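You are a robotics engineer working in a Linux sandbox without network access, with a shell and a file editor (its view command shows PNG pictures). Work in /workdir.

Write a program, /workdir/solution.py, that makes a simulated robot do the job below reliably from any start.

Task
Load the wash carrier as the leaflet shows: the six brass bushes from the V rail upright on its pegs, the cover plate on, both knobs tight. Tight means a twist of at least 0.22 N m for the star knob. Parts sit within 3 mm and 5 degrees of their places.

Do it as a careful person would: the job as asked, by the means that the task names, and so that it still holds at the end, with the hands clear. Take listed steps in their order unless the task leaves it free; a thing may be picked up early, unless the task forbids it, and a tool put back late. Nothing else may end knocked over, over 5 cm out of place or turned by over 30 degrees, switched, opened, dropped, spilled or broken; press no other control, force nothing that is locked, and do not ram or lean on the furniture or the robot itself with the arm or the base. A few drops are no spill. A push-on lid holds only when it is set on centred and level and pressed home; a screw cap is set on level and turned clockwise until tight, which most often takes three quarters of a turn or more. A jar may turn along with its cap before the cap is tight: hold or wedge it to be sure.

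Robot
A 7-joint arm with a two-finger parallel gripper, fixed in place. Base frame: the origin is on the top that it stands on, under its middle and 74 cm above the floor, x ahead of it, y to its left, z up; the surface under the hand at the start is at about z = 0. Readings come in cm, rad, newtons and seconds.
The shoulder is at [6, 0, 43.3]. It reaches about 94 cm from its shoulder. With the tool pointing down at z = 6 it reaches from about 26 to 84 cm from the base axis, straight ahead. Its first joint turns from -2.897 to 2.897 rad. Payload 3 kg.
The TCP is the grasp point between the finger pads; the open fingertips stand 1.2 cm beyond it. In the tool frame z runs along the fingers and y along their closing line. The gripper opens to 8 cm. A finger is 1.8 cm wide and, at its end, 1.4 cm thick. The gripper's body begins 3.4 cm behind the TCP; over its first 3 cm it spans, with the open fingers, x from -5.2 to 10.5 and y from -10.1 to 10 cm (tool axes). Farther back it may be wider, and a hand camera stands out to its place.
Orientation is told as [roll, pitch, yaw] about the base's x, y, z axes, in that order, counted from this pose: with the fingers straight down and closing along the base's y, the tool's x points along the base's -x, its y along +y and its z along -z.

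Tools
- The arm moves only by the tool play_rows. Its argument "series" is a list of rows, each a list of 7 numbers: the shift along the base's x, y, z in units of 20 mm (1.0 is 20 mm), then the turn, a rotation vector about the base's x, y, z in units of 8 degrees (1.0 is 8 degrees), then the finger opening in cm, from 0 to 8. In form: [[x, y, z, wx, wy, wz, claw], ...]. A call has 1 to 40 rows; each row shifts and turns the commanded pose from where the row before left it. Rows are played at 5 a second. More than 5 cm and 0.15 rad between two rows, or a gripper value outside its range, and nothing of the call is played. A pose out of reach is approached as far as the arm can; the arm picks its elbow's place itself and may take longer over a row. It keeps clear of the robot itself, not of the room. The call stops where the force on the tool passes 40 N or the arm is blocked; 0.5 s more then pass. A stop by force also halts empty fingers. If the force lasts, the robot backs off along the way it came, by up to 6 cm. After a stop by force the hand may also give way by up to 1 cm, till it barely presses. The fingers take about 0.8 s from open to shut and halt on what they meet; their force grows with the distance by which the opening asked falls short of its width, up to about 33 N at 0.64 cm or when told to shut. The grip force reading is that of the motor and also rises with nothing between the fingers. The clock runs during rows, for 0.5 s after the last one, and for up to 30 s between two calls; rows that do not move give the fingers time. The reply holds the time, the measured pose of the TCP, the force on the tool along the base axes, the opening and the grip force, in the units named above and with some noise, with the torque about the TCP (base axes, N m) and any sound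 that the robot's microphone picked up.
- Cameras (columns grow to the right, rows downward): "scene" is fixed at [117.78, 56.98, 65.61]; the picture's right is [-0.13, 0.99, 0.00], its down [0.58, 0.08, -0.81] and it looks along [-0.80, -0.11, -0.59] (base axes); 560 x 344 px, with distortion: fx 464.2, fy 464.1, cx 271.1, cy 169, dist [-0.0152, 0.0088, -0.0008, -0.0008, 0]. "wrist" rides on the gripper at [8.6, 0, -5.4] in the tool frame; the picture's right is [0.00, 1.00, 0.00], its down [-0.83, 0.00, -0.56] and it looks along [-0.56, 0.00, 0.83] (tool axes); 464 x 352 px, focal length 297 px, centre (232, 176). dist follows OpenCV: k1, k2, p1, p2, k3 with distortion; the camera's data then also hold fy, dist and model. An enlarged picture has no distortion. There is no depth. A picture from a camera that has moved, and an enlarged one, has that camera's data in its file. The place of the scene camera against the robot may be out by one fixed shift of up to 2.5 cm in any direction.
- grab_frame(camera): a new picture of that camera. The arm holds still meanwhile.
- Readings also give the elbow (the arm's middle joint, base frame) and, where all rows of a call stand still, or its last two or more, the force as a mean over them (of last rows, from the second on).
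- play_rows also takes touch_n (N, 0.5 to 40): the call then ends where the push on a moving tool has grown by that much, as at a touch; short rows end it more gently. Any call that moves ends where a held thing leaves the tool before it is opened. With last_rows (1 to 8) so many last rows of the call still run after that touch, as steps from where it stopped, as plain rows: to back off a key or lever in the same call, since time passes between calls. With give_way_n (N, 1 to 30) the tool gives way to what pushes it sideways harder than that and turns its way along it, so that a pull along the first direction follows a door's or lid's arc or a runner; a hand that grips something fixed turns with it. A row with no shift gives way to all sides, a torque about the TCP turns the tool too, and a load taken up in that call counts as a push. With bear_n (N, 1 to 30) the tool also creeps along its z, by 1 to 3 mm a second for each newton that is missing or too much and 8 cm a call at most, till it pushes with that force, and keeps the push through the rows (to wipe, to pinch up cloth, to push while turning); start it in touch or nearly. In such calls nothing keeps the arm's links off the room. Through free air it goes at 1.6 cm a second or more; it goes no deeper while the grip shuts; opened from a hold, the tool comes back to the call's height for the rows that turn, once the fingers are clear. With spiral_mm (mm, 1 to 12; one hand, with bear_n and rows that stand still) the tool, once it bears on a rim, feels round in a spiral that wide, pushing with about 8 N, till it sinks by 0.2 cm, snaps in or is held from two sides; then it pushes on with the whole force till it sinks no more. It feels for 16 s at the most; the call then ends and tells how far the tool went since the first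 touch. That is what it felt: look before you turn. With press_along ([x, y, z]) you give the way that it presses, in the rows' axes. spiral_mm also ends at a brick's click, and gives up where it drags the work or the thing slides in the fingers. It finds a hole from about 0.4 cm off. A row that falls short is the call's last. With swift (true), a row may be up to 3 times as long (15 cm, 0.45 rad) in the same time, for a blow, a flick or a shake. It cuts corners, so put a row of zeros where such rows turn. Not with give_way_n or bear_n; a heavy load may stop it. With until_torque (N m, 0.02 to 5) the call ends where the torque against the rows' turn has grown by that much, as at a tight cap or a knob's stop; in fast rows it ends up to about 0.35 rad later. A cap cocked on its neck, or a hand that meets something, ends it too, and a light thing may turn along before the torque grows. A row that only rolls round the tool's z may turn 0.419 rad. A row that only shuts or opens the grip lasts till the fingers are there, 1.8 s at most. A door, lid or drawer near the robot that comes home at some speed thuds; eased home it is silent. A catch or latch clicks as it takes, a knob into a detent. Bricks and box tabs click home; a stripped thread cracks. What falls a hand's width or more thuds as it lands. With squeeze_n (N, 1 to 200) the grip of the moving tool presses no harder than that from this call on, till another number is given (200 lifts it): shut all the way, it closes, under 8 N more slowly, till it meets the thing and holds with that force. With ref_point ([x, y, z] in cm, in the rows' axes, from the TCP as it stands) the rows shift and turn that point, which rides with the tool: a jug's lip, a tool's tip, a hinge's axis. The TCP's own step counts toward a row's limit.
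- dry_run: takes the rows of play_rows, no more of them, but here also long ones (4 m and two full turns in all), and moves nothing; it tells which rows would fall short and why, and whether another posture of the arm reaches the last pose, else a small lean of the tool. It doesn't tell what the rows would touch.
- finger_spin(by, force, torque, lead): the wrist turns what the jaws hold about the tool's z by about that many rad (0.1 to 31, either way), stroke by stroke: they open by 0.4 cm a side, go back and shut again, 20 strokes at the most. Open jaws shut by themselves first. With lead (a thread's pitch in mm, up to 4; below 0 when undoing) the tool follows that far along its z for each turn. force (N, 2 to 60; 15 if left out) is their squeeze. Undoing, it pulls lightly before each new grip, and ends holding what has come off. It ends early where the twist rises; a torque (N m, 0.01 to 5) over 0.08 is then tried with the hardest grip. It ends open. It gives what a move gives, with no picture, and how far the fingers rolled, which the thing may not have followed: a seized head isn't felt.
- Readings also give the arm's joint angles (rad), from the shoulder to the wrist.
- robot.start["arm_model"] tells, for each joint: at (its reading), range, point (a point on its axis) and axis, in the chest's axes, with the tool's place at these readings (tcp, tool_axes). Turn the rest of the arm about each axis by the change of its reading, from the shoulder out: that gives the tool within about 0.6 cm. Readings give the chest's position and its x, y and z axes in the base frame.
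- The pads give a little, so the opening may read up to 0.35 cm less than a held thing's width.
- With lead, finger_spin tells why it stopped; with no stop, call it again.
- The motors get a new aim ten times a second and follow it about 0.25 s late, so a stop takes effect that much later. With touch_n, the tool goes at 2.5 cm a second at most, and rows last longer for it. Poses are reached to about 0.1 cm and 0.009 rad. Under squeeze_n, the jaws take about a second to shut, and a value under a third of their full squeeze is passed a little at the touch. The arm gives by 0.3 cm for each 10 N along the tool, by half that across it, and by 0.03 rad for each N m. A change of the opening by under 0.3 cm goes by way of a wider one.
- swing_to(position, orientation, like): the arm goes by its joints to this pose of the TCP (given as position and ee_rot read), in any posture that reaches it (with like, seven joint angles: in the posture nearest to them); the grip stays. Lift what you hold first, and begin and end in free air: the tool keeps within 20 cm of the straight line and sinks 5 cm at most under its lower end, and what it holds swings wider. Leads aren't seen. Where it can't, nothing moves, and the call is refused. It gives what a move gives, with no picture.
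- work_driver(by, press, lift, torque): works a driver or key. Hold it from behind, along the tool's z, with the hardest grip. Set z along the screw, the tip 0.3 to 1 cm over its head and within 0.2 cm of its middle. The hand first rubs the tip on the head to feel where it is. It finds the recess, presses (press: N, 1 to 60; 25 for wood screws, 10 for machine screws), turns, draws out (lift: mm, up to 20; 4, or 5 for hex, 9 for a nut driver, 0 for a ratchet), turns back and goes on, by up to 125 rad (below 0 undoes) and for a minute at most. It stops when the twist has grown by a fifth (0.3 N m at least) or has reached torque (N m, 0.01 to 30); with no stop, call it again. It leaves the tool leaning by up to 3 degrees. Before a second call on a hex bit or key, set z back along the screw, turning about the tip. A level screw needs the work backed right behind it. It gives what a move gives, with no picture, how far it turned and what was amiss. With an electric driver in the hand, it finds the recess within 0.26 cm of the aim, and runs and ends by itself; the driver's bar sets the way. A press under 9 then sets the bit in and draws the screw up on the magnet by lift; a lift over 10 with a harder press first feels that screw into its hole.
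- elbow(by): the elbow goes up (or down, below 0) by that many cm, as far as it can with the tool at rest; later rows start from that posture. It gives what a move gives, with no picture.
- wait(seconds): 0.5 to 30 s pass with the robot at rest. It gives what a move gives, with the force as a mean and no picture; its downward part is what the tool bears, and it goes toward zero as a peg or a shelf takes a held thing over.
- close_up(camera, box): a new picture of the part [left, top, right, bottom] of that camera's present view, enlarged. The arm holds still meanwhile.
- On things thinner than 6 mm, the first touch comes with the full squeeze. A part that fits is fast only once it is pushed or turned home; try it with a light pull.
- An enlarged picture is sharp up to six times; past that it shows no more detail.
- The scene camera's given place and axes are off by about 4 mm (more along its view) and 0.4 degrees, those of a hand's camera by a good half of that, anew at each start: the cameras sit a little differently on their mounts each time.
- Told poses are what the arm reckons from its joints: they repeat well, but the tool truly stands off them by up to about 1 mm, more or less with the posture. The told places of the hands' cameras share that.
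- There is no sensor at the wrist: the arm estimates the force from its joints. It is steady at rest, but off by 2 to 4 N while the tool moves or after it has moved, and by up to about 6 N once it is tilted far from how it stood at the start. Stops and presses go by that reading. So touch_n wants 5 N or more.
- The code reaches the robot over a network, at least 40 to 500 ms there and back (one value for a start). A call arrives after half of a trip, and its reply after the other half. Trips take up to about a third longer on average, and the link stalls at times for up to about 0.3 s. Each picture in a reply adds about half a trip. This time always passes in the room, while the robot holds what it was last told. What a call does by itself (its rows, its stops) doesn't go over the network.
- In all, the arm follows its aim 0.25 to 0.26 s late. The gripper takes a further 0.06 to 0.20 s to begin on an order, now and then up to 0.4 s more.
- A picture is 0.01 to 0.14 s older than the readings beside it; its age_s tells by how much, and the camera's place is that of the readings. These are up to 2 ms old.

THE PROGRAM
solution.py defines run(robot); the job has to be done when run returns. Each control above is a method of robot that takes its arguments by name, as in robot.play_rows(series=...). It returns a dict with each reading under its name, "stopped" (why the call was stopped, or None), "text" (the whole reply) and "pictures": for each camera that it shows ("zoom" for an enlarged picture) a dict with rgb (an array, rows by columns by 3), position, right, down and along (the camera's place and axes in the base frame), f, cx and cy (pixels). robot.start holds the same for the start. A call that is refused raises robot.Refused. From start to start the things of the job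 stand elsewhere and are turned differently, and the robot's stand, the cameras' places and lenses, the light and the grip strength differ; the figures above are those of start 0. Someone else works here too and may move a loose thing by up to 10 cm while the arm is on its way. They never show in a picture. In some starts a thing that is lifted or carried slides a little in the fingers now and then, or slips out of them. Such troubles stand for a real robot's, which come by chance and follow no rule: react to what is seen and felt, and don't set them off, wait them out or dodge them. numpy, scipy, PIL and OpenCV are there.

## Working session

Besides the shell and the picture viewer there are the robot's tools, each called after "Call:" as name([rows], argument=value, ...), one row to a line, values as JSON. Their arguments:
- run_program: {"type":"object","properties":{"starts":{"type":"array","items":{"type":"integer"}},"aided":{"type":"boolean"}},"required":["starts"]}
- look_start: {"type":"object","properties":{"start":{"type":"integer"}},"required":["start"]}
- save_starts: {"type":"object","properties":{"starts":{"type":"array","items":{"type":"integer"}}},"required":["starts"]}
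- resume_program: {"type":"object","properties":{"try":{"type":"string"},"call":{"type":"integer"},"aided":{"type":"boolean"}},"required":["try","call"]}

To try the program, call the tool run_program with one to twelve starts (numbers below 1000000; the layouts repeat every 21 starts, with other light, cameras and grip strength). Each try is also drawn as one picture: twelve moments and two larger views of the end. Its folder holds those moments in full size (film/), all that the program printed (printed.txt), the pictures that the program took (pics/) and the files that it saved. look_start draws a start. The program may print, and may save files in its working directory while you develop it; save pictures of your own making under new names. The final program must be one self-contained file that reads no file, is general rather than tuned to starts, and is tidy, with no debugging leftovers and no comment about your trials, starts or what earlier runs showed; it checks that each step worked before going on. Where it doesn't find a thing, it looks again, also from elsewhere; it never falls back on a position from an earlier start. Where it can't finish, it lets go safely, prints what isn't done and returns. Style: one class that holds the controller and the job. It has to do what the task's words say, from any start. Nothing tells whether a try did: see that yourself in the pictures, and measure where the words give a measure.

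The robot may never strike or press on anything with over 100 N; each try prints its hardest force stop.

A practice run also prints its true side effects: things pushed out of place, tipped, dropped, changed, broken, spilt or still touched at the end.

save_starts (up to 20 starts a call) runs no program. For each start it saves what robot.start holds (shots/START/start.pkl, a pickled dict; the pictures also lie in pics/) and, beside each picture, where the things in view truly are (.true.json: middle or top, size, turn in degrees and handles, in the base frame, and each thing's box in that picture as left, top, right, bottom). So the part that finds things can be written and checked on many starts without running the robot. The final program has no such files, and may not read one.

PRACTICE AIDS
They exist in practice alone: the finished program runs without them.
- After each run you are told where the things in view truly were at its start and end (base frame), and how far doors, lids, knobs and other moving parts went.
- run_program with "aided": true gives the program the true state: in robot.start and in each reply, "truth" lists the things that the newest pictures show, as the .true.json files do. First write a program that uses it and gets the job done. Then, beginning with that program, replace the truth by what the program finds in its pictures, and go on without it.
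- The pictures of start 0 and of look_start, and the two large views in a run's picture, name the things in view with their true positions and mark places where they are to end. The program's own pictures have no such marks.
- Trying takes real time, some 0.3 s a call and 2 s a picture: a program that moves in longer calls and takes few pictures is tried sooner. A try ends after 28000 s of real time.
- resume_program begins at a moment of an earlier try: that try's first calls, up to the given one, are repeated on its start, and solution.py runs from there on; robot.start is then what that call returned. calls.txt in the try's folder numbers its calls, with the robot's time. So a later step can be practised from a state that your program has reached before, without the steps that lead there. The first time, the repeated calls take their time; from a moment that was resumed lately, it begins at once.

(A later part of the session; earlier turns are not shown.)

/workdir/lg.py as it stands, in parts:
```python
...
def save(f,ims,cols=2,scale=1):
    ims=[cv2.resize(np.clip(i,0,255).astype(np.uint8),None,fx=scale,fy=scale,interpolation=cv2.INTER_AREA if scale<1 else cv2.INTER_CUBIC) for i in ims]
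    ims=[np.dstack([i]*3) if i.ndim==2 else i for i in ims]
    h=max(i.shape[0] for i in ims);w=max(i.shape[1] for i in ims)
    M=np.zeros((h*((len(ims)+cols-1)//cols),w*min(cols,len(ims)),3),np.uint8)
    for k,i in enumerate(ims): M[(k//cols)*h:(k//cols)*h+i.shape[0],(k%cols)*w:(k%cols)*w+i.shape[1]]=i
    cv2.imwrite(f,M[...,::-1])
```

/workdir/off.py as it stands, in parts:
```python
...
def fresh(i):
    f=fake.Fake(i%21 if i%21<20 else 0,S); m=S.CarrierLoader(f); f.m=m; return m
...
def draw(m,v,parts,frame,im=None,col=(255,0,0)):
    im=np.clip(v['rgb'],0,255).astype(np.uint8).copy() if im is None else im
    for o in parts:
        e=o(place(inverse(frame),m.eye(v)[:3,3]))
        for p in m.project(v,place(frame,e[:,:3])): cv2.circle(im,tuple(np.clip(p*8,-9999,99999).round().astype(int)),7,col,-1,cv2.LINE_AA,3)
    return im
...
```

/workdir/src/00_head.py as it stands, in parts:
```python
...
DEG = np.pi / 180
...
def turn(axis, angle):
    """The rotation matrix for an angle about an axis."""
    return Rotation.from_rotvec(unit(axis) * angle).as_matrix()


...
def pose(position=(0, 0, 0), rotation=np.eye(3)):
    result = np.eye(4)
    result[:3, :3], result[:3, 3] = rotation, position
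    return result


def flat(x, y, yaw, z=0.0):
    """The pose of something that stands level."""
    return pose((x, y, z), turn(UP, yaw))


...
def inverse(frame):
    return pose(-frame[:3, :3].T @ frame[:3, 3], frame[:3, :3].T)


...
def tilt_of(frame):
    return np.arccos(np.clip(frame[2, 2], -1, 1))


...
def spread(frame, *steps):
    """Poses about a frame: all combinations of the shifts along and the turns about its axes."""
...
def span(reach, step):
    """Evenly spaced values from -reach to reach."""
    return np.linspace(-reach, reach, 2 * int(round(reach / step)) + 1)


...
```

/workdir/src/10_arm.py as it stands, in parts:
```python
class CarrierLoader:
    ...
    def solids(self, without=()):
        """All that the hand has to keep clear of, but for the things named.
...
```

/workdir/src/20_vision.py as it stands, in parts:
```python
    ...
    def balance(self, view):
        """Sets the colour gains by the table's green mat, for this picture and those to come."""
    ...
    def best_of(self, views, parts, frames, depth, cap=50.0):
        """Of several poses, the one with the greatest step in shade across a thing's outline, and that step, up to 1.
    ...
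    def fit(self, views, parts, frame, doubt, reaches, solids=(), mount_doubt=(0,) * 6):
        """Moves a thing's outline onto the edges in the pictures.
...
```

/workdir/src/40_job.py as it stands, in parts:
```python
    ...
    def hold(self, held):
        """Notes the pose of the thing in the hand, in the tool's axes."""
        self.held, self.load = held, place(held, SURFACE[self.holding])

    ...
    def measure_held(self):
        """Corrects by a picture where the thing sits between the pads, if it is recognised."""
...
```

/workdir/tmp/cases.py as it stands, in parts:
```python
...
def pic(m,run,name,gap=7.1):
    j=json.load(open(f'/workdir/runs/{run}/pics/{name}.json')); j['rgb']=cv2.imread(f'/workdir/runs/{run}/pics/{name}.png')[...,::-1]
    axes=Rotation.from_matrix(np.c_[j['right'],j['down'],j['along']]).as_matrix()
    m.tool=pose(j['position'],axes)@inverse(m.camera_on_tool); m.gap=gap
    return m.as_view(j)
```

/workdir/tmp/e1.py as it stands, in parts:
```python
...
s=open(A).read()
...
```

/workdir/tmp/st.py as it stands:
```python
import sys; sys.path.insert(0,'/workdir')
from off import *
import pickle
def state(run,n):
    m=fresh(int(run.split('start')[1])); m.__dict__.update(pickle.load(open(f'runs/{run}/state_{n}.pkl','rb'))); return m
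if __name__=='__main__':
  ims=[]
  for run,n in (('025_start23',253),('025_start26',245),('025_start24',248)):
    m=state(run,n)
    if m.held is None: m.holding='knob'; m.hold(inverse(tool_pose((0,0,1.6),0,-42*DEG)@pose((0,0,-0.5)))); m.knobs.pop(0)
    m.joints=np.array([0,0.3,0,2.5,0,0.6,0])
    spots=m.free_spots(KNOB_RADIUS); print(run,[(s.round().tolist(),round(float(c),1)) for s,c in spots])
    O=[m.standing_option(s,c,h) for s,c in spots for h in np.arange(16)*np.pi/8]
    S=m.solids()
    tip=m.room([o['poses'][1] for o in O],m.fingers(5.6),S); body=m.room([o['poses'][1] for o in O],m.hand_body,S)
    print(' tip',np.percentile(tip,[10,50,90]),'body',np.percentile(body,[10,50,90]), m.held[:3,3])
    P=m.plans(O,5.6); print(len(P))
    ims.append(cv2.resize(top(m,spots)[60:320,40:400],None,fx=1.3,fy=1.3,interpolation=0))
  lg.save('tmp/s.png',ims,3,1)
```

```bash
cd /workdir && cat src/41_cover.py src/42_knob.py; cat tmp/r75.py tmp/cases.py
```

```text
    # ------------------------------------------------------------------ the cover

    def put_cover_on(self):
        for _ in range(5):
            self.locate_cover()
            plans = self.plans(self.cover_options(), OPENING['cover'], ('handle',))
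            if plans:
                break
            self.drag_cover()
        self.need(plans, 'the cover is out of reach')
        if self.cover[2, 3] < COVER_SEAT - 1.0:
            self.check_bushes(self.heading(plans[0]['poses'][-1]))
        self.fetch_cover(plans)
        self.seat_cover()

    def locate_cover(self):
        """Corrects the cover's pose from close by."""
        outward = np.arctan2(*(self.cover[:2, 3] - self.shoulder[:2])[::-1])
        view = self.look_from(place(self.cover, (0, 0, COVER_THICKNESS)), 33,
                              outward + np.pi + span(np.pi, np.pi / 4)[1:], np.array([10, 25, 40]) * DEG)
        self.need(view, 'the cover can not be looked at')
        self.find_cover([view])
        cover, share = self.fit_cover([view], self.cover, self.cover[2, 3] > 0.5, (1.2, 0.8, 0.4, 0.2))
        self.need(share > 0.55, 'the cover is not where it was')
        self.cover = cover

    @staticmethod
    def handle_grasps(roll=0.0):
        """Tool poses on the cover's handle, in the cover's axes, each with a cost."""
        return [(tool_pose((0, 0, HANDLE_MIDDLE), side, lean * DEG, roll * DEG) @ pose((0, 0, -0.3)),
                 0.02 * abs(lean) + 0.25 * abs(roll)) for side in (0, np.pi) for lean in (0, 12, -12, 24, -24, -34)]

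    @staticmethod
    def hole_grasps():
        """Tool poses with the fingertips in two neighbouring holes, in the cover's axes, each with a cost."""
        grasps = []
        for one, other in itertools.permutations(PEGS, 2):
            if np.linalg.norm(other - one) < 9:
                pair = flat(*(one + other) / 2, np.arctan2(*(other - one)[::-1]) + np.pi / 2)
                for lean in np.array([0, 15, -15, 28, -30, -42]) * DEG:
                    corner = 0.9 * np.sin(lean)
                    tips = tool_pose((corner, 0, 0.15 + abs(corner)), 0, lean)
                    grasps.append((pair @ tips @ pose((0, 0, -1.2)), abs(lean)))
        return grasps

    def hook_grasps(self):
        """Tool poses, at full stretch, with one fingertip in a hole and the other above the plate, each with a cost."""
        grasps, shoulder = [], place(inverse(self.cover), self.shoulder)[:2]
        for hole, side, lean in itertools.product(PEGS, (-1, 1), np.array([28, -30, -42]) * DEG):
            corner = 0.9 * np.sin(lean)
            tip = (flat(*hole, np.arctan2(*(shoulder - hole)[::-1]) + np.pi * (lean > 0))
                   @ tool_pose((corner, 0, 0.25 + abs(corner)), 0, lean, side * 9 * DEG))
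            grasps.append((tip @ pose((0, side * (OPENING['holes'] / 2 + 0.7), -1.2)), abs(lean)))
        return grasps

    def cover_options(self):
        """Ways to grip the cover and to carry it onto the studs; rolled about the handle, the hand reaches farther."""
        options = []
        for roll, side in itertools.product((0, 4, -4, 8, -8), (0, np.pi)):
            for (grasp, cost), (hanging, _) in zip(self.handle_grasps(roll), self.handle_grasps()):
                start, end = self.cover @ grasp, self.carrier @ flat(0, 0, side, COVER_SEAT) @ hanging
                lifted = shifted(start, UP * (COVER_SEAT + 6 - self.cover[2, 3]))
                cost += 0.2 * apart(start, end)[1] + 2 * max(self.stretch(start) - LONGEST_STRETCH + 1, 0)
                options.append({'cost': cost, 'grasp': grasp,
                                'poses': [shifted(start, UP * 6), start, lifted, shifted(end, UP * 6), end]})
        return [option for option in options if self.stretch(option['poses'][1]) < LONGEST_STRETCH]

    def nearer_place(self):
        """The pose to which the cover is best slid, so that the hand both reaches its handle and has room there."""
        solids = self.solids(('table', 'plate', 'handle'))
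        places = spread(self.cover, span(10, 1), span(10, 1), [0], [0], [0], span(0.45, 0.15))
        grasps = np.array([grasp for grasp, cost in self.handle_grasps() if cost < 0.6])
        too_far = 3 * np.maximum(self.stretch(places[:, None] @ grasps) - LONGEST_STRETCH + 1.2, 0)
        effort = np.array([apart(self.cover, one) for one in places]) @ (0.1, 1.5)
        ways = np.array([[between(self.cover, one, share) for share in (0.3, 0.65, 1)] for one in places])
        room = self.room(ways.reshape(-1, 4, 4), SURFACE['cover'], solids).reshape(-1, 3).min(1)
        least = min(0.4, self.room([self.cover], SURFACE['cover'], solids)[0] - 0.05)
        costs = effort + 1.5 * np.maximum(1.5 - room, 0) + 99 * ((room < least) | (effort < 0.15))
        best = np.argsort(costs + too_far.min(1))[:150]
        hands = (places[best, None] @ grasps).reshape(-1, 4, 4)
        hand_room = self.room(hands, self.hand_body[::3], solids).reshape(len(best), -1)
        costs = costs[best] + (too_far[best] + 5 * np.maximum(1.8 - hand_room, 0)).min(1)
        self.need(costs.min() < 99, 'there is no room to slide the cover nearer')
        return places[best[costs.argmin()]]

    def reach_cover(self, plans, opening):
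        """Lowers the open fingers to the cover by one of the plans; gives that plan."""
        self.open_to(opening)
        plan = self.go(plans)
        self.need(plan, 'the cover is out of reach')
        cover, share = self.fit_cover([self.picture()], self.cover, self.cover[2, 3] > 0.5, (0.5, 0.3, 0.2))
        self.need(share > 0.5, 'the cover is not where it was')
        self.cover = cover
        self.need(self.lower(cover @ plan['grasp'], 2.5) < 0.4, 'the fingers met something on their way to the cover')
        return plan

    def drag_cover(self):
        """Slides the cover nearer with the fingertips in two of its holes, or else a short way with one."""
        nearer = self.nearer_place()
        pull = (nearer - self.cover)[:3, 3]
        ways = [(self.hole_grasps(), between(self.cover, nearer, share)) for share in (1.0, 0.5, 0.25)]
        ways.append((self.hook_grasps(), shifted(self.cover, pull * 5 / max(np.linalg.norm(pull), 5))))
        for grasps, goal in ways:
            options = [{'cost': cost, 'grasp': grasp,
                        'poses': [shifted(self.cover @ grasp, UP * 5), self.cover @ grasp, goal @ grasp]}
                       for grasp, cost in grasps]
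            plans = self.plans(options, OPENING['holes'], ('plate', 'table'))
            if plans:
                break
        plan = self.reach_cover(plans, OPENING['holes'])
        self.move(goal @ plan['grasp'], speed=2.5, spin=0.15, touch_n=25)
        self.cover = level(self.tool @ inverse(plan['grasp']))
        self.move(self.tool @ pose((0, 0, -2)), shifted(self.tool @ pose((0, 0, -2)), UP * 6), speed=6.0)

    def check_bushes(self, heading):
        """Looks from above, with the hand at a heading, where exactly the carrier is and whether it is fully loaded."""
        headings = heading + np.array([0, 1, -1, 2]) * np.pi / 2
        view = self.look_from(place(self.carrier, (0, 0, CARRIER_TOP)), 31, headings, cost=2.0)
        self.need(view and self.fit_carrier([view]), 'the carrier is not where it was')
        self.filled = [peg for peg in self.filled if self.find_rim(view, self.seat(peg), 0.3) is not None]
        self.need(len(self.filled) == len(PEGS), 'not all bushes sit on their pegs')

    def fetch_cover(self, plans):
        """Brings the cover over the studs."""
        plan = self.reach_cover(plans, OPENING['cover'])
        self.take('cover', self.cover[:3, 3], self.cover[:3, 2])
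        self.move(shifted(self.tool, UP * 2), speed=3.0)
        self.need(self.move(*plan['poses'][2:4], speed=9.0), 'the cover could not be carried over the studs')

    def seat_cover(self):
        """Lowers the cover over the studs onto the bushes, lets go and checks how it lies."""
        for twist in np.array([0, 0.6, -0.6, 0]) * DEG:
            self.measure_held()
            side = np.pi * (abs(wrap(yaw_of(self.tool @ self.held) - yaw_of(self.carrier))) > np.pi / 2)
            seat = self.carrier @ flat(0, 0, side + twist, COVER_SEAT)
            if self.set_down(seat, 3.0) > 0.15:
                self.press_home(12, 3)
            self.measure_held()
            if self.is_seated(self.tool @ self.held, 0.4):
                self.release(OPENING['cover'])
                self.cover = seat
                self.move(shifted(self.tool, UP * 8))
                self.check_cover()
                return
            self.move(shifted(self.tool, UP * (COVER_SEAT + 6 - (self.tool @ self.held)[2, 3])), speed=4.0)
        raise RuntimeError('the cover does not go over the studs')

    @staticmethod
    def is_seated(cover, slack=0.6):
        """Whether both ends of the cover are at the height of the bushes."""
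        return np.abs(place(cover, np.c_[STUDS, (0, 0)])[:, 2] - COVER_SEAT).max() < slack

    def check_cover(self):
        """Looks from above whether the cover lies on the bushes, and corrects the carrier's place by it."""
        self.cover_on = False
        view = self.look_from(self.cover[:3, 3], 31, self.heading(self.tool) + np.arange(4) * np.pi / 2, cost=1.0)
        self.need(view, 'the cover can not be looked at')
        cover, share = self.fit_cover([view], self.cover, True)
        self.need(share > 0.6 and self.is_seated(cover), 'the cover does not lie on the bushes')
        self.cover, self.cover_on = cover, True
        self.carrier = flat(*cover[:2, 3], yaw_of(self.carrier) + wrap(yaw_of(cover) - yaw_of(self.carrier), np.pi))

    # ------------------------------------------------------------------ the knobs

    def put_knob_on(self, stud):
        """Puts the next knob on a stud; one that has fallen over is first stood upright on the table."""
        self.need(self.knobs, 'a knob is missing')
        for other, place_of_stud in enumerate(STUDS):
            if np.linalg.norm(place(inverse(self.carrier), self.knobs[0][:3, 3]) - (*place_of_stud, KNOB_START)) < 1.3:
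                self.knobs.pop(0)
                return self.note_knob_on(other)
        for _ in range(5):
            self.locate_knob()
            upright = tilt_of(self.knobs[0]) < 20 * DEG
            self.pick_knob()
            if upright:
                return self.start_knob(stud)
            self.stand(self.knob_spots())
        raise RuntimeError('a knob does not come to stand upright')

    def knob_spots(self):
        """Free spots for a knob, best out of the cover's way."""
        inward = unit((self.shoulder - self.cover[:3, 3]) * (1, 1, 0))
        cover_way = [block(shifted(self.cover, inward * way), (*np.negative(COVER_HALF), 0), (*COVER_HALF, 1))
                     for way in (0, 8)]
        return [(spot, cost + 0.5 * max(0, 7 - distance_to(cover_way, np.array([[*spot, 0]]))[0]))
                for spot, cost in self.free_spots(KNOB_RADIUS + 1.5)]

    def park_knobs(self):
        """Moves each knob that the loaded carrier would hem in to a free spot."""
        self.parking_tries[len(self.filled)] -= 1
        loaded = copy.copy(self)
        loaded.filled, loaded.knobs_on = range(len(PEGS)), range(len(STUDS))
        loaded.bushes, loaded.cover = [], shifted(self.carrier, UP * COVER_SEAT)
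        for _ in range(len(self.knobs)):
            loaded.knobs = self.knobs
            later = min([plan['cost'] for plan in loaded.knob_plans(0.7)], default=99)
            if later > 5.0 and min([plan['cost'] for plan in self.knob_plans(0.3)], default=99) < later - 0.5:
                self.locate_knob()
                self.pick_knob()
                self.stand(self.knob_spots())
            self.knobs.append(self.knobs.pop(0))
        self.parking_tries[len(self.filled)] = 0

    def recognise_knob(self, view, guesses, reach):
        """Finds a knob that rests about as in one of the guesses; gives its pose and how well it fits, up to 1."""
        shifts, parts = spread(pose(), span(reach, 0.15), span(reach, 0.15)), self.knob_parts()
        knob, score = max((self.best_of([view], parts, shifts @ guess, 0.15, 25.0) for guess in guesses),
                          key=lambda found: found[1])
        floor, tipping = self.foot_of(knob)[2], 0.08 * (abs(knob[2, 2]) < 0.9)
        knob, share = self.fit([view], parts, knob, (0.2, 0.2, 0.1, tipping, tipping, 0.2), (0.2, 0.12, 0.08),
                               self.solids(('table', 'knob')))
        sight = place(knob, STAR_MIDDLE) - self.eye(view)[:3, 3]
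        return shifted(knob, sight / sight[2] * (resting('knob', knob, floor) - knob)[2, 3]), (score + share) / 2

    def locate_knob(self):
        """Finds from close by, if need be from a second place, where and on which side the next knob rests."""
        middle = place(self.knobs[0], STAR_MIDDLE)
        floor = (COVER_SEAT + COVER_THICKNESS) * (middle[2] > COVER_SEAT)
        rests = [[resting('knob', flat(*middle[:2], heading * DEG) @ pose(rotation=turn((0, 1, 0), tilt * DEG))
                          @ flat(0, 0, spin * DEG, -STAR_MIDDLE[2]), floor)
                  for heading in (range(0, 360, 15) if tilt % 180 else range(0, 30, 10)) for spin in (0, 30)]
                 for tilt in (0, 45, 90, 180)]
        for distance in (24, 34):
            if self.look_from(middle, distance, slants=np.array([0, 15, 30, 42]) * DEG):
                view = self.close_up(middle, 4.5)
                knob, quality = max((self.recognise_knob(view, guesses, 2.0) for guesses in rests),
                                    key=lambda found: found[1] + 0.08 * (found[0][2, 2] < -0.9))
                if quality > 0.72:
                    self.knobs[0] = knob
                    return
        self.false_knobs.append(self.knobs.pop(0)[:3, 3])
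        raise RuntimeError('what looked like a knob is none, or has been moved')

    def knob_plans(self, least=0.15):
        """Ways to grip the next knob with the fingertips just above what it rests on.

        An upright knob is best gripped upright and across its flats, any other across its tilt and with a lean that
        helps to right it. Where there is no room for that, it is gripped askew, only to be carried to a better place.
        """
        knob, tilt, foot = self.knobs[0], tilt_of(self.knobs[0]), self.foot_of(self.knobs[0])
        first = yaw_of(knob) if abs(knob[2, 2]) > 0.9 else np.arctan2(knob[1, 2], knob[0, 2])
        grasps = []
        for heading, lean, aside in itertools.product(first + np.arange(36) * 10 * DEG, LEANS, (0, 0.5, -0.5)):
            height = 0.3 + 1.2 * np.cos(lean) + 0.9 * abs(np.sin(lean))
            grasp = flat(*foot[:2], heading, foot[2]) @ tool_pose((aside, 0, height), 0, lean)
            needed = np.arctan2(*(knob[:3, 2] @ grasp[:3, :3] * (1, 0, -1))[::2])
            if tilt < 20 * DEG:
                cost = 1.7 * abs(lean) + 0.5 * (lean != 0) + 1.5 * abs(wrap(heading - yaw_of(knob), np.pi / 3))
            elif self.is_askew(knob, grasp):
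                cost = 25 + 1.7 * abs(lean) + 3 * abs(knob[:3, 2] @ grasp[:3, 1])
            else:
                short = needed - np.clip(needed, -29 * DEG, MOST_LEAN['knob'])
                cost = 12 * abs(short) + 4 * abs(knob[:3, 2] @ grasp[:3, 1])
            grasps.append((grasp, cost + 3 * abs(aside)))
        room = self.room([grasp for grasp, _ in grasps], self.hand_body[::3], self.solids(('knob',)))
        grasps = sorted((one for one, gap in zip(grasps, room) if gap > least), key=lambda one: one[1])
        for count in range(0, len(grasps), 250):
            options = []
            for grasp, cost in grasps[count:count + 250]:
                back = -grasp[:3, 2]
                ways_out = (back * 3 + UP * 1.5, UP), (UP * 4.5, UP), (back * 4.5, back), (back * (5, 5, 2), UP)
                for first, second in ways_out:
                    near = shifted(grasp, first)
                    options.append({'cost': cost, 'poses': [shifted(near, second * 9), near, grasp]})
            plans = self.plans(options, OPENING['knob'], ('knob', 'table'), least=least)
            if plans:
                return plans
        return []

    @staticmethod
    def foot_of(knob):
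        """The point below the middle of a knob's star on what the knob rests on."""
        return np.r_[place(knob, STAR_MIDDLE)[:2], place(knob, SURFACE['knob'])[:, 2].min()]

    @staticmethod
    def is_askew(knob, grasp):
        """Whether a knob's axis lies well out of the plane between the pads."""
        return abs(knob[:3, 2] @ grasp[:3, 1]) > 0.3

    def pick_knob(self):
        """Lifts the next knob, after a last look at it unless something stands between it and the camera."""
        self.open_to(OPENING['knob'])
        plan = self.go(self.knob_plans())
        self.need(plan, 'the next knob is out of reach')
        above, near, grasp = plan['poses']
        self.need(self.move(near, speed=6.0, touch_n=20), 'the way down to the knob was not free')
        view = self.close_up(place(self.knobs[0], STAR_MIDDLE), 3.4)
        knob, quality = self.recognise_knob(view, self.knobs[:1], 1.0)
        showing = self.in_sight(view, place(self.knobs[0], STAR + STAR_MIDDLE), self.solids(('knob', 'table'))).mean()
        if quality < 0.7 and showing < 0.6:
            knob, quality = self.knobs[0], 1.0
        if quality > 0.6:
            grasp = shifted(grasp, (knob - self.knobs[0])[:3, 3] * (1, 1, 0))
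            self.move(grasp, speed=2.5, touch_n=TOUCH)
            if apart(self.tool, grasp)[0] < 0.5:
                if self.is_askew(knob, grasp):
                    self.take('knob', self.foot_of(knob), slack=2.0)
                else:
                    self.take('knob', knob[:3, 3], knob[:3, 2])
                self.knobs.pop(0)
        self.move(near, above, speed=6.0)
        self.need(self.holding, 'the knob could not be gripped')

    def start_knob(self, stud):
        """Sets the knob in the hand on a stud, down to the start of the thread, lets go and checks that it stays."""
        starts = [self.carrier @ flat(*STUDS[stud], heading, KNOB_START) for heading in np.arange(16) * np.pi / 8]
        options = [{'cost': 0, 'start': start,
                    'poses': [shifted(start, UP * rise) @ inverse(self.held) for rise in (5, 0)]} for start in starts]
        plan = self.go(self.plans(options, OPENING['knob'], ('plate',)))
        self.need(plan, 'the stud is out of reach')
        for search_mm in (3, 5, 7):
            self.measure_held()
            touch = self.lower(plan['start'] @ inverse(self.held), 1.6, 0.45, 1.2)
            if touch > 0.35:
                self.press_home(10, search_mm)
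            if -0.35 < (self.tool @ self.held)[2, 3] - KNOB_START < max(0.4, touch - 0.5):
                self.release(OPENING['knob'])
                self.move(shifted(self.tool, UP * 5))
                return self.note_knob_on(stud)
            self.move(shifted(self.tool, UP * 5))
        raise RuntimeError('the knob does not go onto its stud')

    def look_at_knob(self, axes, shifts):
        """Takes the open hand over a stud; gives the axis that suited it and the pose of the knob on the stud.

        An axis is a level pose on the carrier, which also sets the hand's heading. The knob is sought by these shifts.
        """
        stroke = [tool_pose((0, 0, KNOB_SEAT + GRIP_HEIGHT['knob'] + rise), heading)
                  for rise, heading in ((5.5, 0), (0, 0), (0, -1.5))]
        options = [{'cost': 0, 'axis': axis, 'poses': list(self.carrier @ axis @ stroke)} for axis in axes]
        self.open_to(OPENING['knob'])
        plan = self.go(self.plans(options, self.opening, ('studs',)))
        self.need(plan, 'the stud is out of reach')
        knob = shifted(self.carrier @ plan['axis'], UP * KNOB_START)
        view = self.close_up(place(knob, UP * (KNOB_HEIGHT - 0.4)), 3.0)
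        parts, doubt = self.knob_parts(), [0.5 * np.ptp(values) for values in shifts] + [0, 0, 0.2]
        knob, _ = self.best_of([view], parts, spread(knob, *shifts, [0], [0], np.arange(-6, 6) * 5 * DEG), 0.1, 30)
        knob, share = self.fit([view], parts, knob, doubt, (0.15, 0.08))
        self.need(share > 0.6, 'the knob does not show on its stud')
        return plan['axis'], knob

    def note_knob_on(self, stud):
        """Checks that a knob is on a stud, and notes the stud's axis by it: later looks then give its height."""
        axes = [flat(*STUDS[stud], heading) for heading in np.arange(16) * np.pi / 8]
        axis, knob = self.look_at_knob(axes, (span(0.48, 0.06), span(0.48, 0.06), [0]))
        self.stud_axes[stud] = flat(*place(inverse(self.carrier), knob[:3, 3])[:2], yaw_of(axis))
        self.knobs_on.append(stud)

    def knob_on(self, stud):
        """The pose of the knob on a stud."""
        return self.look_at_knob([self.stud_axes[stud]], ([0], span(0.3, 0.06), span(0.72, 0.06) - 0.4))[1]

    def spin(self, knob, angle, force):
        """Lowers the hand round a knob, turns it clockwise and lifts the hand; tells whether no force stopped it."""
        self.need(self.lower(tool_pose(place(knob, UP * GRIP_HEIGHT['knob']), self.heading(self.tool)), 3.5) < 0.4,
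                  'the fingers met something beside the knob')
        self.note(self.robot.finger_spin(by=float(angle), force=force, torque=TWIST, lead=THREAD_PITCH * 10))
        unhindered = not self.stopped or 'twist' in self.stopped
        self.grip(OPENING['knob'])
        self.move(shifted(self.tool, UP * 4))
        return unhindered

    def run_down(self, stud):
        """Spins a knob down to just above the cover: tightened on its own it would tip the cover over the bushes."""
        for _ in range(7):
            knob = self.knob_on(stud)
            way = knob[2, 3] - KNOB_SEAT - 0.13
            if way < 0.06:
                return
            self.spin(knob, min(2 * np.pi * way / THREAD_PITCH, 16), 15)
        raise RuntimeError('the knob does not take its thread')

    def tighten(self, stud):
        """Turns a knob with the hardest grip till it gives no more.

        Each try asks for an odd number of half points of the star, so that a knob that follows looks turned.
        """
        knob = self.knob_on(stud)
        for _ in range(8):
            unhindered = self.spin(knob, 9 * np.pi / 6, 60)
            before, knob = knob, self.knob_on(stud)
            turned = abs(wrap(yaw_of(knob) - yaw_of(before), np.pi / 3)) > 6 * DEG
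            if unhindered and not turned and knob[2, 3] < KNOB_SEAT + 0.15:
                return
        raise RuntimeError('the knob does not get tight')

    def tighten_knobs(self):
        """Runs both knobs down, tightens them in turn, tries each once more, and checks the cover."""
        for stud in self.knobs_on:
            self.run_down(stud)
        for stud in self.knobs_on[::-1] * 2:
            self.tighten(stud)
        self.check_cover()
        self.tight = True
import sys; sys.path.insert(0,'/workdir/tmp')
from cases import *
run='036_start75'
m=fresh(75)
for n in ('012','015'): m.balance(pic(m,run,n+'_wrist',8))
print(m.gain)
m.carrier=flat(51.1,-15.1,-5*DEG)
views=[pic(m,run,n+'_wrist',8) for n in ('018','020','022','025')]
c,share=m.fit(views,[(m.carrier_outline,whiteness)],m.carrier,(1,1,0,0,0,0.1),(1.5,0.8,0.4,0.2,0.2),m.solids(('table','carrier')),(0.2,0.2,0.2,0.004,0.004,0)); m.carrier=c; print(xyw(c),share)
for p in range(3): print('seat',p,m.seat(p)[:3,3])
ims=[]
for n in ('054','089','122','125'):
    v=pic(m,run,n+'_wrist',5.3); print(n,'tool',m.tool[:3,3],m.heading(m.tool)/DEG)
    m.holding='bush'; m.hold(pose((0,0,2.05),np.diag([-1.,1,-1]))); m.picture=lambda: v
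    m.measure_held(); w=m.tool@m.held; print(' held',m.held[:3,3],'at',w[:3,3],tilt_of(w)/DEG)
    m.filled=range({'054':0,'089':1}.get(n,2)); m.carrier=c
    cc,sh=m.fit([v],[(m.carrier_outline,whiteness)],c,(1,1,0,0,0,0.1),(0.6,0.3,0.2),m.solids(('table','carrier'))+[m.held_solid()]); print(' carrier',xyw(cc),sh)
    im=draw(m,v,[m.rim_outline,m.flank_outline],w); ims.append(draw(m,v,[m.carrier_outline],cc,im,(0,0,255)))
lg.save('tmp/s.png',ims,2,1.3)
import sys,glob,json; sys.path.insert(0,'/workdir/tmp')
from st import *
SRC={0:'029_start21',1:'029_start22',2:'029_start23',3:'026_start24',4:'029_start25',5:'026_start26',6:'026_start27',7:'026_start28',8:'029_start29',9:'026_start30',10:'029_start31',11:'026_start32',12:'029_start33',13:'029_start34',14:'029_start35',15:'029_start36',16:'025_start37',17:'026_start38',18:'029_start39',19:'029_start40',20:'029_start21'}
def at(layout,stage):
    run=SRC[layout]
    n=[int(l.split()[1]) for l in open(f'/workdir/runs/{run}/log.txt') if l.startswith('==') and stage in l][0]
    m=state(run,n); m.failed_poses=[]
    b=np.arctan2(*(m.carrier[:2,3]-m.shoulder[:2])[::-1])
    m.joints=np.array([b,0.1,0,2.3,0,0.9,0.0]); m.tool=m.chain(m.joints[None])[0][0]
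    if layout==20:
        m.carrier=flat(42.7,39.4,46*DEG); m.knobs=[flat(29.3,16.7,0),flat(18.1,11.5,0)]
        m.cover=shifted(m.carrier,UP*COVER_SEAT) if m.cover_on else flat(60.4,64.9,157*DEG)
    return m
def pic(m,run,name,gap=7.1):
    j=json.load(open(f'/workdir/runs/{run}/pics/{name}.json')); j['rgb']=cv2.imread(f'/workdir/runs/{run}/pics/{name}.png')[...,::-1]
    axes=Rotation.from_matrix(np.c_[j['right'],j['down'],j['along']]).as_matrix()
    m.tool=pose(j['position'],axes)@inverse(m.camera_on_tool); m.gap=gap
    return m.as_view(j)
```

```bash
cd /workdir && ls runs/036_start75 && cat runs/036_start75/printed.txt && sed -n 45,60p runs/036_start75/calls.txt | cut -c1-220; echo ...; sed -n 116,132p runs/036_start75/calls.txt | cut -c1-260
```

```text
calls.txt
film
film.png
pics
printed.txt
solution.py
Setback: the bush does not go onto its peg.
Setback: the way down was not free.
Setback: the way down was not free.
Done: the bushes stand on their pegs, the cover is on and both knobs are tight.
45 107.4 s play_rows
46 108.4 s play_rows
47 110.0 s play_rows
48 110.1 s grab_frame
49 111.5 s play_rows
50 114.8 s swing_to
51 114.9 s dry_run
52 115.0 s grab_frame
53 118.0 s play_rows
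54 120.4 s play_rows
55 122.1 s play_rows
56 124.3 s play_rows
57 127.3 s swing_to
58 129.6 s swing_to
59 129.8 s dry_run
60 129.9 s grab_frame
...
116 228.3 s swing_to
117 228.4 s grab_frame
118 231.7 s swing_to
119 231.8 s grab_frame
120 238.5 s swing_to
121 238.6 s grab_frame
122 245.0 s swing_to
123 246.7 s swing_to
124 246.8 s grab_frame
125 251.2 s swing_to
126 253.5 s swing_to
127 255.5 s swing_to
128 255.6 s grab_frame
129 259.5 s swing_to
130 261.6 s swing_to
131 261.7 s grab_frame
132 265.4 s swing_to
```

```bash
cd /workdir && python tmp/r75.py; ls runs/036_start75/pics | sed -n 1,200p | tr '\n' ' ' | cut -c1-1500
```

```text
[0.85 0.9  0.91]
[ 51.08 -15.11   0.    -4.91] 1.0
seat 0 [ 42.88 -10.09   4.75]
seat 1 [ 51.44 -10.83   4.75]
seat 2 [ 60.01 -11.56   4.75]
054 tool [ 42.89 -10.14  17.88] 85.19600931921053
 held [0.07 0.02 2.  ] at [ 42.86 -10.22  15.88] 0.6507793531997546
 carrier [ 51.05 -15.12   0.    -4.8 ] 0.9508196721311475
089 tool [ 51.51 -10.9   17.6 ] 130.09020509375372
 held [0.03 0.01 1.78] at [ 51.51 -10.92  15.82] 0.3212681825510589
 carrier [ 51.08 -15.15   0.    -4.92] 0.92
122 tool [ 60.14 -11.74  17.66] 130.144095760348
 held [-0.01  0.01  1.83] at [ 60.13 -11.75  15.83] 0.6925978231106867
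 carrier [ 51.09 -15.16   0.    -4.94] 0.9242424242424242
125 tool [ 60.46 -12.19   9.41] 130.01887055949064
 held [-0.19  0.02  1.83] at [ 60.45 -12.22   7.57] 1.3305232902770792
 carrier [ 51.07 -15.15   0.    -4.9 ] 0.9473684210526315
000_scene.json 000_scene.png 000_wrist.json 000_wrist.png 003_wrist.json 003_wrist.png 006_wrist.json 006_wrist.png 008_wrist.json 008_wrist.png 012_wrist.json 012_wrist.png 015_wrist.json 015_wrist.png 018_wrist.json 018_wrist.png 020_wrist.json 020_wrist.png 022_wrist.json 022_wrist.png 025_wrist.json 025_wrist.png 029_wrist.json 029_wrist.png 039_wrist.json 039_wrist.png 046_wrist.json 046_wrist.png 054_wrist.json 054_wrist.png 060_wrist.json 060_wrist.png 065_wrist.json 065_wrist.png 075_wrist.json 075_wrist.png 081_wrist.json 081_wrist.png 089_wrist.json 089_wrist.png 095_wrist.json 095_wrist.png 099_wrist.json 099_wrist.png 109_wrist.json 109_wrist.png 115_wrist.json 115_wrist.png 122_wrist.json 122_wrist.png 125_wrist.json 125_wrist.png 132_wrist.json 132_wrist.png 142_wrist.json 142_wrist.png 145_wrist.json 145_wrist.png 147_wrist.json 147_wrist.png 151_wrist.json 151_wrist.png 155_wrist.json 155_wrist.png 159_wrist.json 159_wrist.png 162_wrist.json 162_wrist.png 166_wrist.json 166_wrist.png 169_wrist.json 169_wrist.png 174_wrist.json 174_wrist.png 176_wrist.json 176_wrist.png 179_wrist.json 179_wrist.png 183_wrist.json 183_wrist.png 186_wrist.json 186_wrist.png 190_wrist.json 190_wrist.png 194_wrist.json 194_wrist.png 197_wrist.json 197_wrist.png 201_wrist.json 201_wrist.png 203_wrist.json 203_wrist.png 206_wrist.json 206_wrist.png 211_wrist.json 211_wrist.png 214_wrist.json 214_wrist.png 217_wrist.json 217_wrist.png 221_wrist.json 221_wrist.png 225_wrist.json 225_wr
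```

```bash
cd /workdir && cat > tmp/r75b.py <<'EOF'
import sys; sys.path.insert(0,'/workdir/tmp')
from cases import *
run='036_start75'
m=fresh(75)
for n in ('012','015'): m.balance(pic(m,run,n+'_wrist',8))
m.carrier=flat(51.1,-15.1,-5*DEG)
views=[pic(m,run,n+'_wrist',8) for n in ('018','020','022','025')]
c,share=m.fit(views,[(m.carrier_outline,whiteness)],m.carrier,(1,1,0,0,0,0.1),(1.5,0.8,0.4,0.2,0.2),m.solids(('table','carrier')),(0.2,0.2,0.2,0.004,0.004,0)); m.carrier=c
for n in ('122','125'):
  for x in (-0.3,-0.25,-0.22,-0.18,-0.1,0,0.1):
    for z in (1.9,2.05):
        v=pic(m,run,n+'_wrist',5.3)
        m.holding='bush'; m.hold(pose((x,0,z),np.diag([-1.,1,-1]))); m.picture=lambda: v
        m.measure_held(); w=m.tool@m.held; print(n,x,z,' held',m.held[:3,3],'tilt',round(tilt_of(w)/DEG,1), 'tool tilt', round(180-tilt_of(m.tool)/DEG,1))
EOF
python tmp/r75b.py; sed -n 78,100p runs/036_start75/calls.txt
```

```text
122 -0.3 1.9  held [-0.01  0.01  1.83] tilt 0.7 tool tilt 0.3
122 -0.3 2.05  held [-0.01  0.01  1.83] tilt 0.7 tool tilt 0.3
122 -0.25 1.9  held [-0.02  0.01  1.84] tilt 0.8 tool tilt 0.3
122 -0.25 2.05  held [-0.01  0.01  1.83] tilt 0.7 tool tilt 0.3
122 -0.22 1.9  held [-0.01  0.01  1.83] tilt 0.7 tool tilt 0.3
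122 -0.22 2.05  held [-0.01  0.01  1.83] tilt 0.7 tool tilt 0.3
122 -0.18 1.9  held [-0.01  0.01  1.83] tilt 0.7 tool tilt 0.3
122 -0.18 2.05  held [-0.01  0.01  1.83] tilt 0.7 tool tilt 0.3
122 -0.1 1.9  held [-0.01  0.01  1.83] tilt 0.7 tool tilt 0.3
122 -0.1 2.05  held [-0.01  0.01  1.83] tilt 0.7 tool tilt 0.3
122 0 1.9  held [-0.01  0.01  1.83] tilt 0.7 tool tilt 0.3
122 0 2.05  held [-0.01  0.01  1.83] tilt 0.7 tool tilt 0.3
122 0.1 1.9  held [-0.01  0.01  1.83] tilt 0.7 tool tilt 0.3
122 0.1 2.05  held [-0.01  0.01  1.83] tilt 0.7 tool tilt 0.3
125 -0.3 1.9  held [-0.19  0.02  1.83] tilt 1.3 tool tilt 6.3
125 -0.3 2.05  held [-0.19  0.02  1.83] tilt 1.3 tool tilt 6.3
125 -0.25 1.9  held [-0.19  0.02  1.83] tilt 1.3 tool tilt 6.3
125 -0.25 2.05  held [-0.19  0.02  1.83] tilt 1.3 tool tilt 6.3
125 -0.22 1.9  held [-0.19  0.02  1.83] tilt 1.3 tool tilt 6.3
125 -0.22 2.05  held [-0.19  0.02  1.83] tilt 1.3 tool tilt 6.3
125 -0.18 1.9  held [-0.19  0.02  1.83] tilt 1.3 tool tilt 6.3
125 -0.18 2.05  held [-0.19  0.02  1.83] tilt 1.3 tool tilt 6.3
125 -0.1 1.9  held [-0.19  0.02  1.83] tilt 1.3 tool tilt 6.3
125 -0.1 2.05  held [-0.19  0.02  1.83] tilt 1.3 tool tilt 6.3
125 0 1.9  held [-0.19  0.02  1.83] tilt 1.3 tool tilt 6.3
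125 0 2.05  held [-0.19  0.02  1.83] tilt 1.3 tool tilt 6.3
125 0.1 1.9  held [-0.19  0.02  1.83] tilt 1.3 tool tilt 6.3
125 0.1 2.05  held [-0.19  0.02  1.83] tilt 1.3 tool tilt 6.3
78 161.5 s swing_to
79 161.6 s dry_run
80 161.7 s grab_frame
81 164.6 s play_rows
82 167.1 s play_rows
83 168.8 s play_rows
84 171.0 s play_rows
85 174.0 s swing_to
86 176.3 s swing_to
87 176.4 s dry_run
88 176.5 s grab_frame
89 180.0 s play_rows
90 182.0 s play_rows
91 183.8 s play_rows
92 186.9 s play_rows
93 187.0 s grab_frame
94 188.9 s play_rows
95 190.7 s play_rows
96 192.9 s swing_to
97 194.2 s swing_to
98 194.3 s dry_run
99 194.4 s grab_frame
100 198.2 s play_rows
```

```bash
cd /workdir && cat > tmp/r75c.py <<'EOF'
import sys; sys.path.insert(0,'/workdir/tmp')
from cases import *
run='036_start75'
m=fresh(75)
for n in ('012','015'): m.balance(pic(m,run,n+'_wrist',8))
m.carrier=flat(51.1,-15.1,-5*DEG)
views=[pic(m,run,n+'_wrist',8) for n in ('018','020','022','025')]
c,share=m.fit(views,[(m.carrier_outline,whiteness)],m.carrier,(1,1,0,0,0,0.1),(1.5,0.8,0.4,0.2,0.2),m.solids(('table','carrier')),(0.2,0.2,0.2,0.004,0.004,0)); m.carrier=c
ims=[]
for n in ('089','122','125'):
    v=pic(m,run,n+'_wrist',5.3)
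    m.holding='bush'; m.hold(pose((-0.22,0,2.05),np.diag([-1.,1,-1])))
    parts, doubt = [(m.rim_outline, shine), (m.flank_outline,None)], (0.3, 0.03, 0.3, 0.01, 0.1, 0)
    slides=spread(pose(), span(1.0, 0.1), [0], span(1.0, 0.2))
    for pitch in span(0.25,0.05):
        fr=pose(rotation=turn((0, 1, 0), pitch)) @ slides @ m.held
        th,sc=m.best_of([v],parts,m.tool@fr,0.12,20.0)
        t2,sh=m.fit([v],parts,th,doubt,(0.15,0.1))
        h=inverse(m.tool)@t2
        print(n,round(pitch,2),round(sc,3),(inverse(m.tool)@th)[:3,3],'->',h[:3,3],round(np.arctan2(h[0,2],-h[2,2])/DEG,1),round(sh,2))
    ims.append(draw(m,v,[],t2))
lg.save('tmp/s.png',ims,3,1.3)
EOF
python tmp/r75c.py
```

```text
089 -0.25 0.471 [-1.5   0.    1.73] -> [-1.5   0.04  1.85] 12.1 0.42
089 -0.2 0.519 [-1.21 -0.    1.85] -> [-1.18 -0.04  1.8 ] 9.8 0.45
089 -0.15 0.531 [-1.12  0.    1.9 ] -> [-1.01 -0.02  1.8 ] 8.3 0.42
089 -0.1 0.528 [-0.82  0.    1.98] -> [-0.76 -0.04  1.84] 5.7 0.47
089 -0.05 0.544 [-0.72  0.    2.02] -> [-0.22  0.03  1.82] 1.2 0.55
089 0.0 0.629 [-0.02  0.    1.85] -> [0.03 0.01 1.78] -0.7 0.73
089 0.05 0.588 [0.07 0.   1.85] -> [0.02 0.01 1.79] -0.7 0.72
089 0.1 0.498 [-0.37  0.    2.5 ] -> [-0.08  0.01  1.94] -1.8 0.64
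089 0.15 0.474 [-0.05  0.    2.49] -> [-0.11 -0.    2.07] -3.2 0.35
089 0.2 0.427 [-0.43  0.    3.  ] -> [-0.23 -0.02  2.57] -9.4 0.28
089 0.25 0.467 [-0.43  0.    2.02] -> [-0.12  0.    1.85] -4.3 0.44
122 -0.25 0.472 [-1.4   0.    1.76] -> [-1.31 -0.07  1.75] 12.0 0.39
122 -0.2 0.567 [-1.21  0.    1.85] -> [-1.17 -0.03  1.83] 9.9 0.44
122 -0.15 0.542 [-1.02 -0.    1.92] -> [-1.04 -0.    1.82] 9.0 0.4
122 -0.1 0.573 [-1.04  0.    2.16] -> [-0.81 -0.05  1.85] 6.5 0.45
122 -0.05 0.558 [-0.72  0.    2.02] -> [-0.54 -0.03  1.91] 3.5 0.46
122 0.0 0.621 [-0.02 -0.    1.85] -> [-0.01  0.01  1.83] -0.4 0.76
122 0.05 0.58 [-0.12 -0.    2.06] -> [-0.01  0.01  1.84] -0.5 0.75
122 0.1 0.464 [0.01 0.   2.26] -> [-0.01  0.01  1.83] -0.4 0.76
122 0.15 0.437 [-0.32 -0.    2.73] -> [-0.1   0.02  1.96] -1.3 0.61
122 0.2 0.442 [-0.44 -0.    1.98] -> [-0.16  0.01  1.9 ] -4.0 0.44
122 0.25 0.497 [-0.53  0.    2.04] -> [-0.13  0.    1.87] -3.5 0.44
125 -0.25 0.413 [-1.25 -0.    2.  ] -> [-1.08 -0.    1.88] 12.7 0.35
125 -0.2 0.456 [-1.05  0.    2.08] -> [-0.57  0.01  1.86] 8.3 0.41
125 -0.15 0.484 [-0.49 -0.    1.8 ] -> [-0.19  0.02  1.83] 5.0 0.78
125 -0.1 0.559 [-0.2  -0.    1.84] -> [-0.19  0.02  1.83] 5.0 0.75
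125 -0.05 0.542 [-0.32 -0.    2.04] -> [-0.18  0.02  1.82] 5.1 0.78
125 0.0 0.449 [ 0.58 -0.    1.65] -> [0.65 0.   1.63] -0.5 0.51
125 0.05 0.408 [ 0.86 -0.    1.61] -> [0.94 0.01 1.55] -2.3 0.41
125 0.1 0.402 [-0.63  0.    1.92] -> [-0.24  0.01  1.83] 3.4 0.51
125 0.15 0.388 [-0.63 -0.    1.97] -> [-0.34  0.01  1.85] 0.9 0.52
125 0.2 0.404 [-0.73  0.    2.04] -> [-0.59  0.    1.9 ] -6.9 0.3
125 0.25 0.39 [-0.72  0.    2.09] -> [-0.59  0.    1.9 ] -6.9 0.3
```

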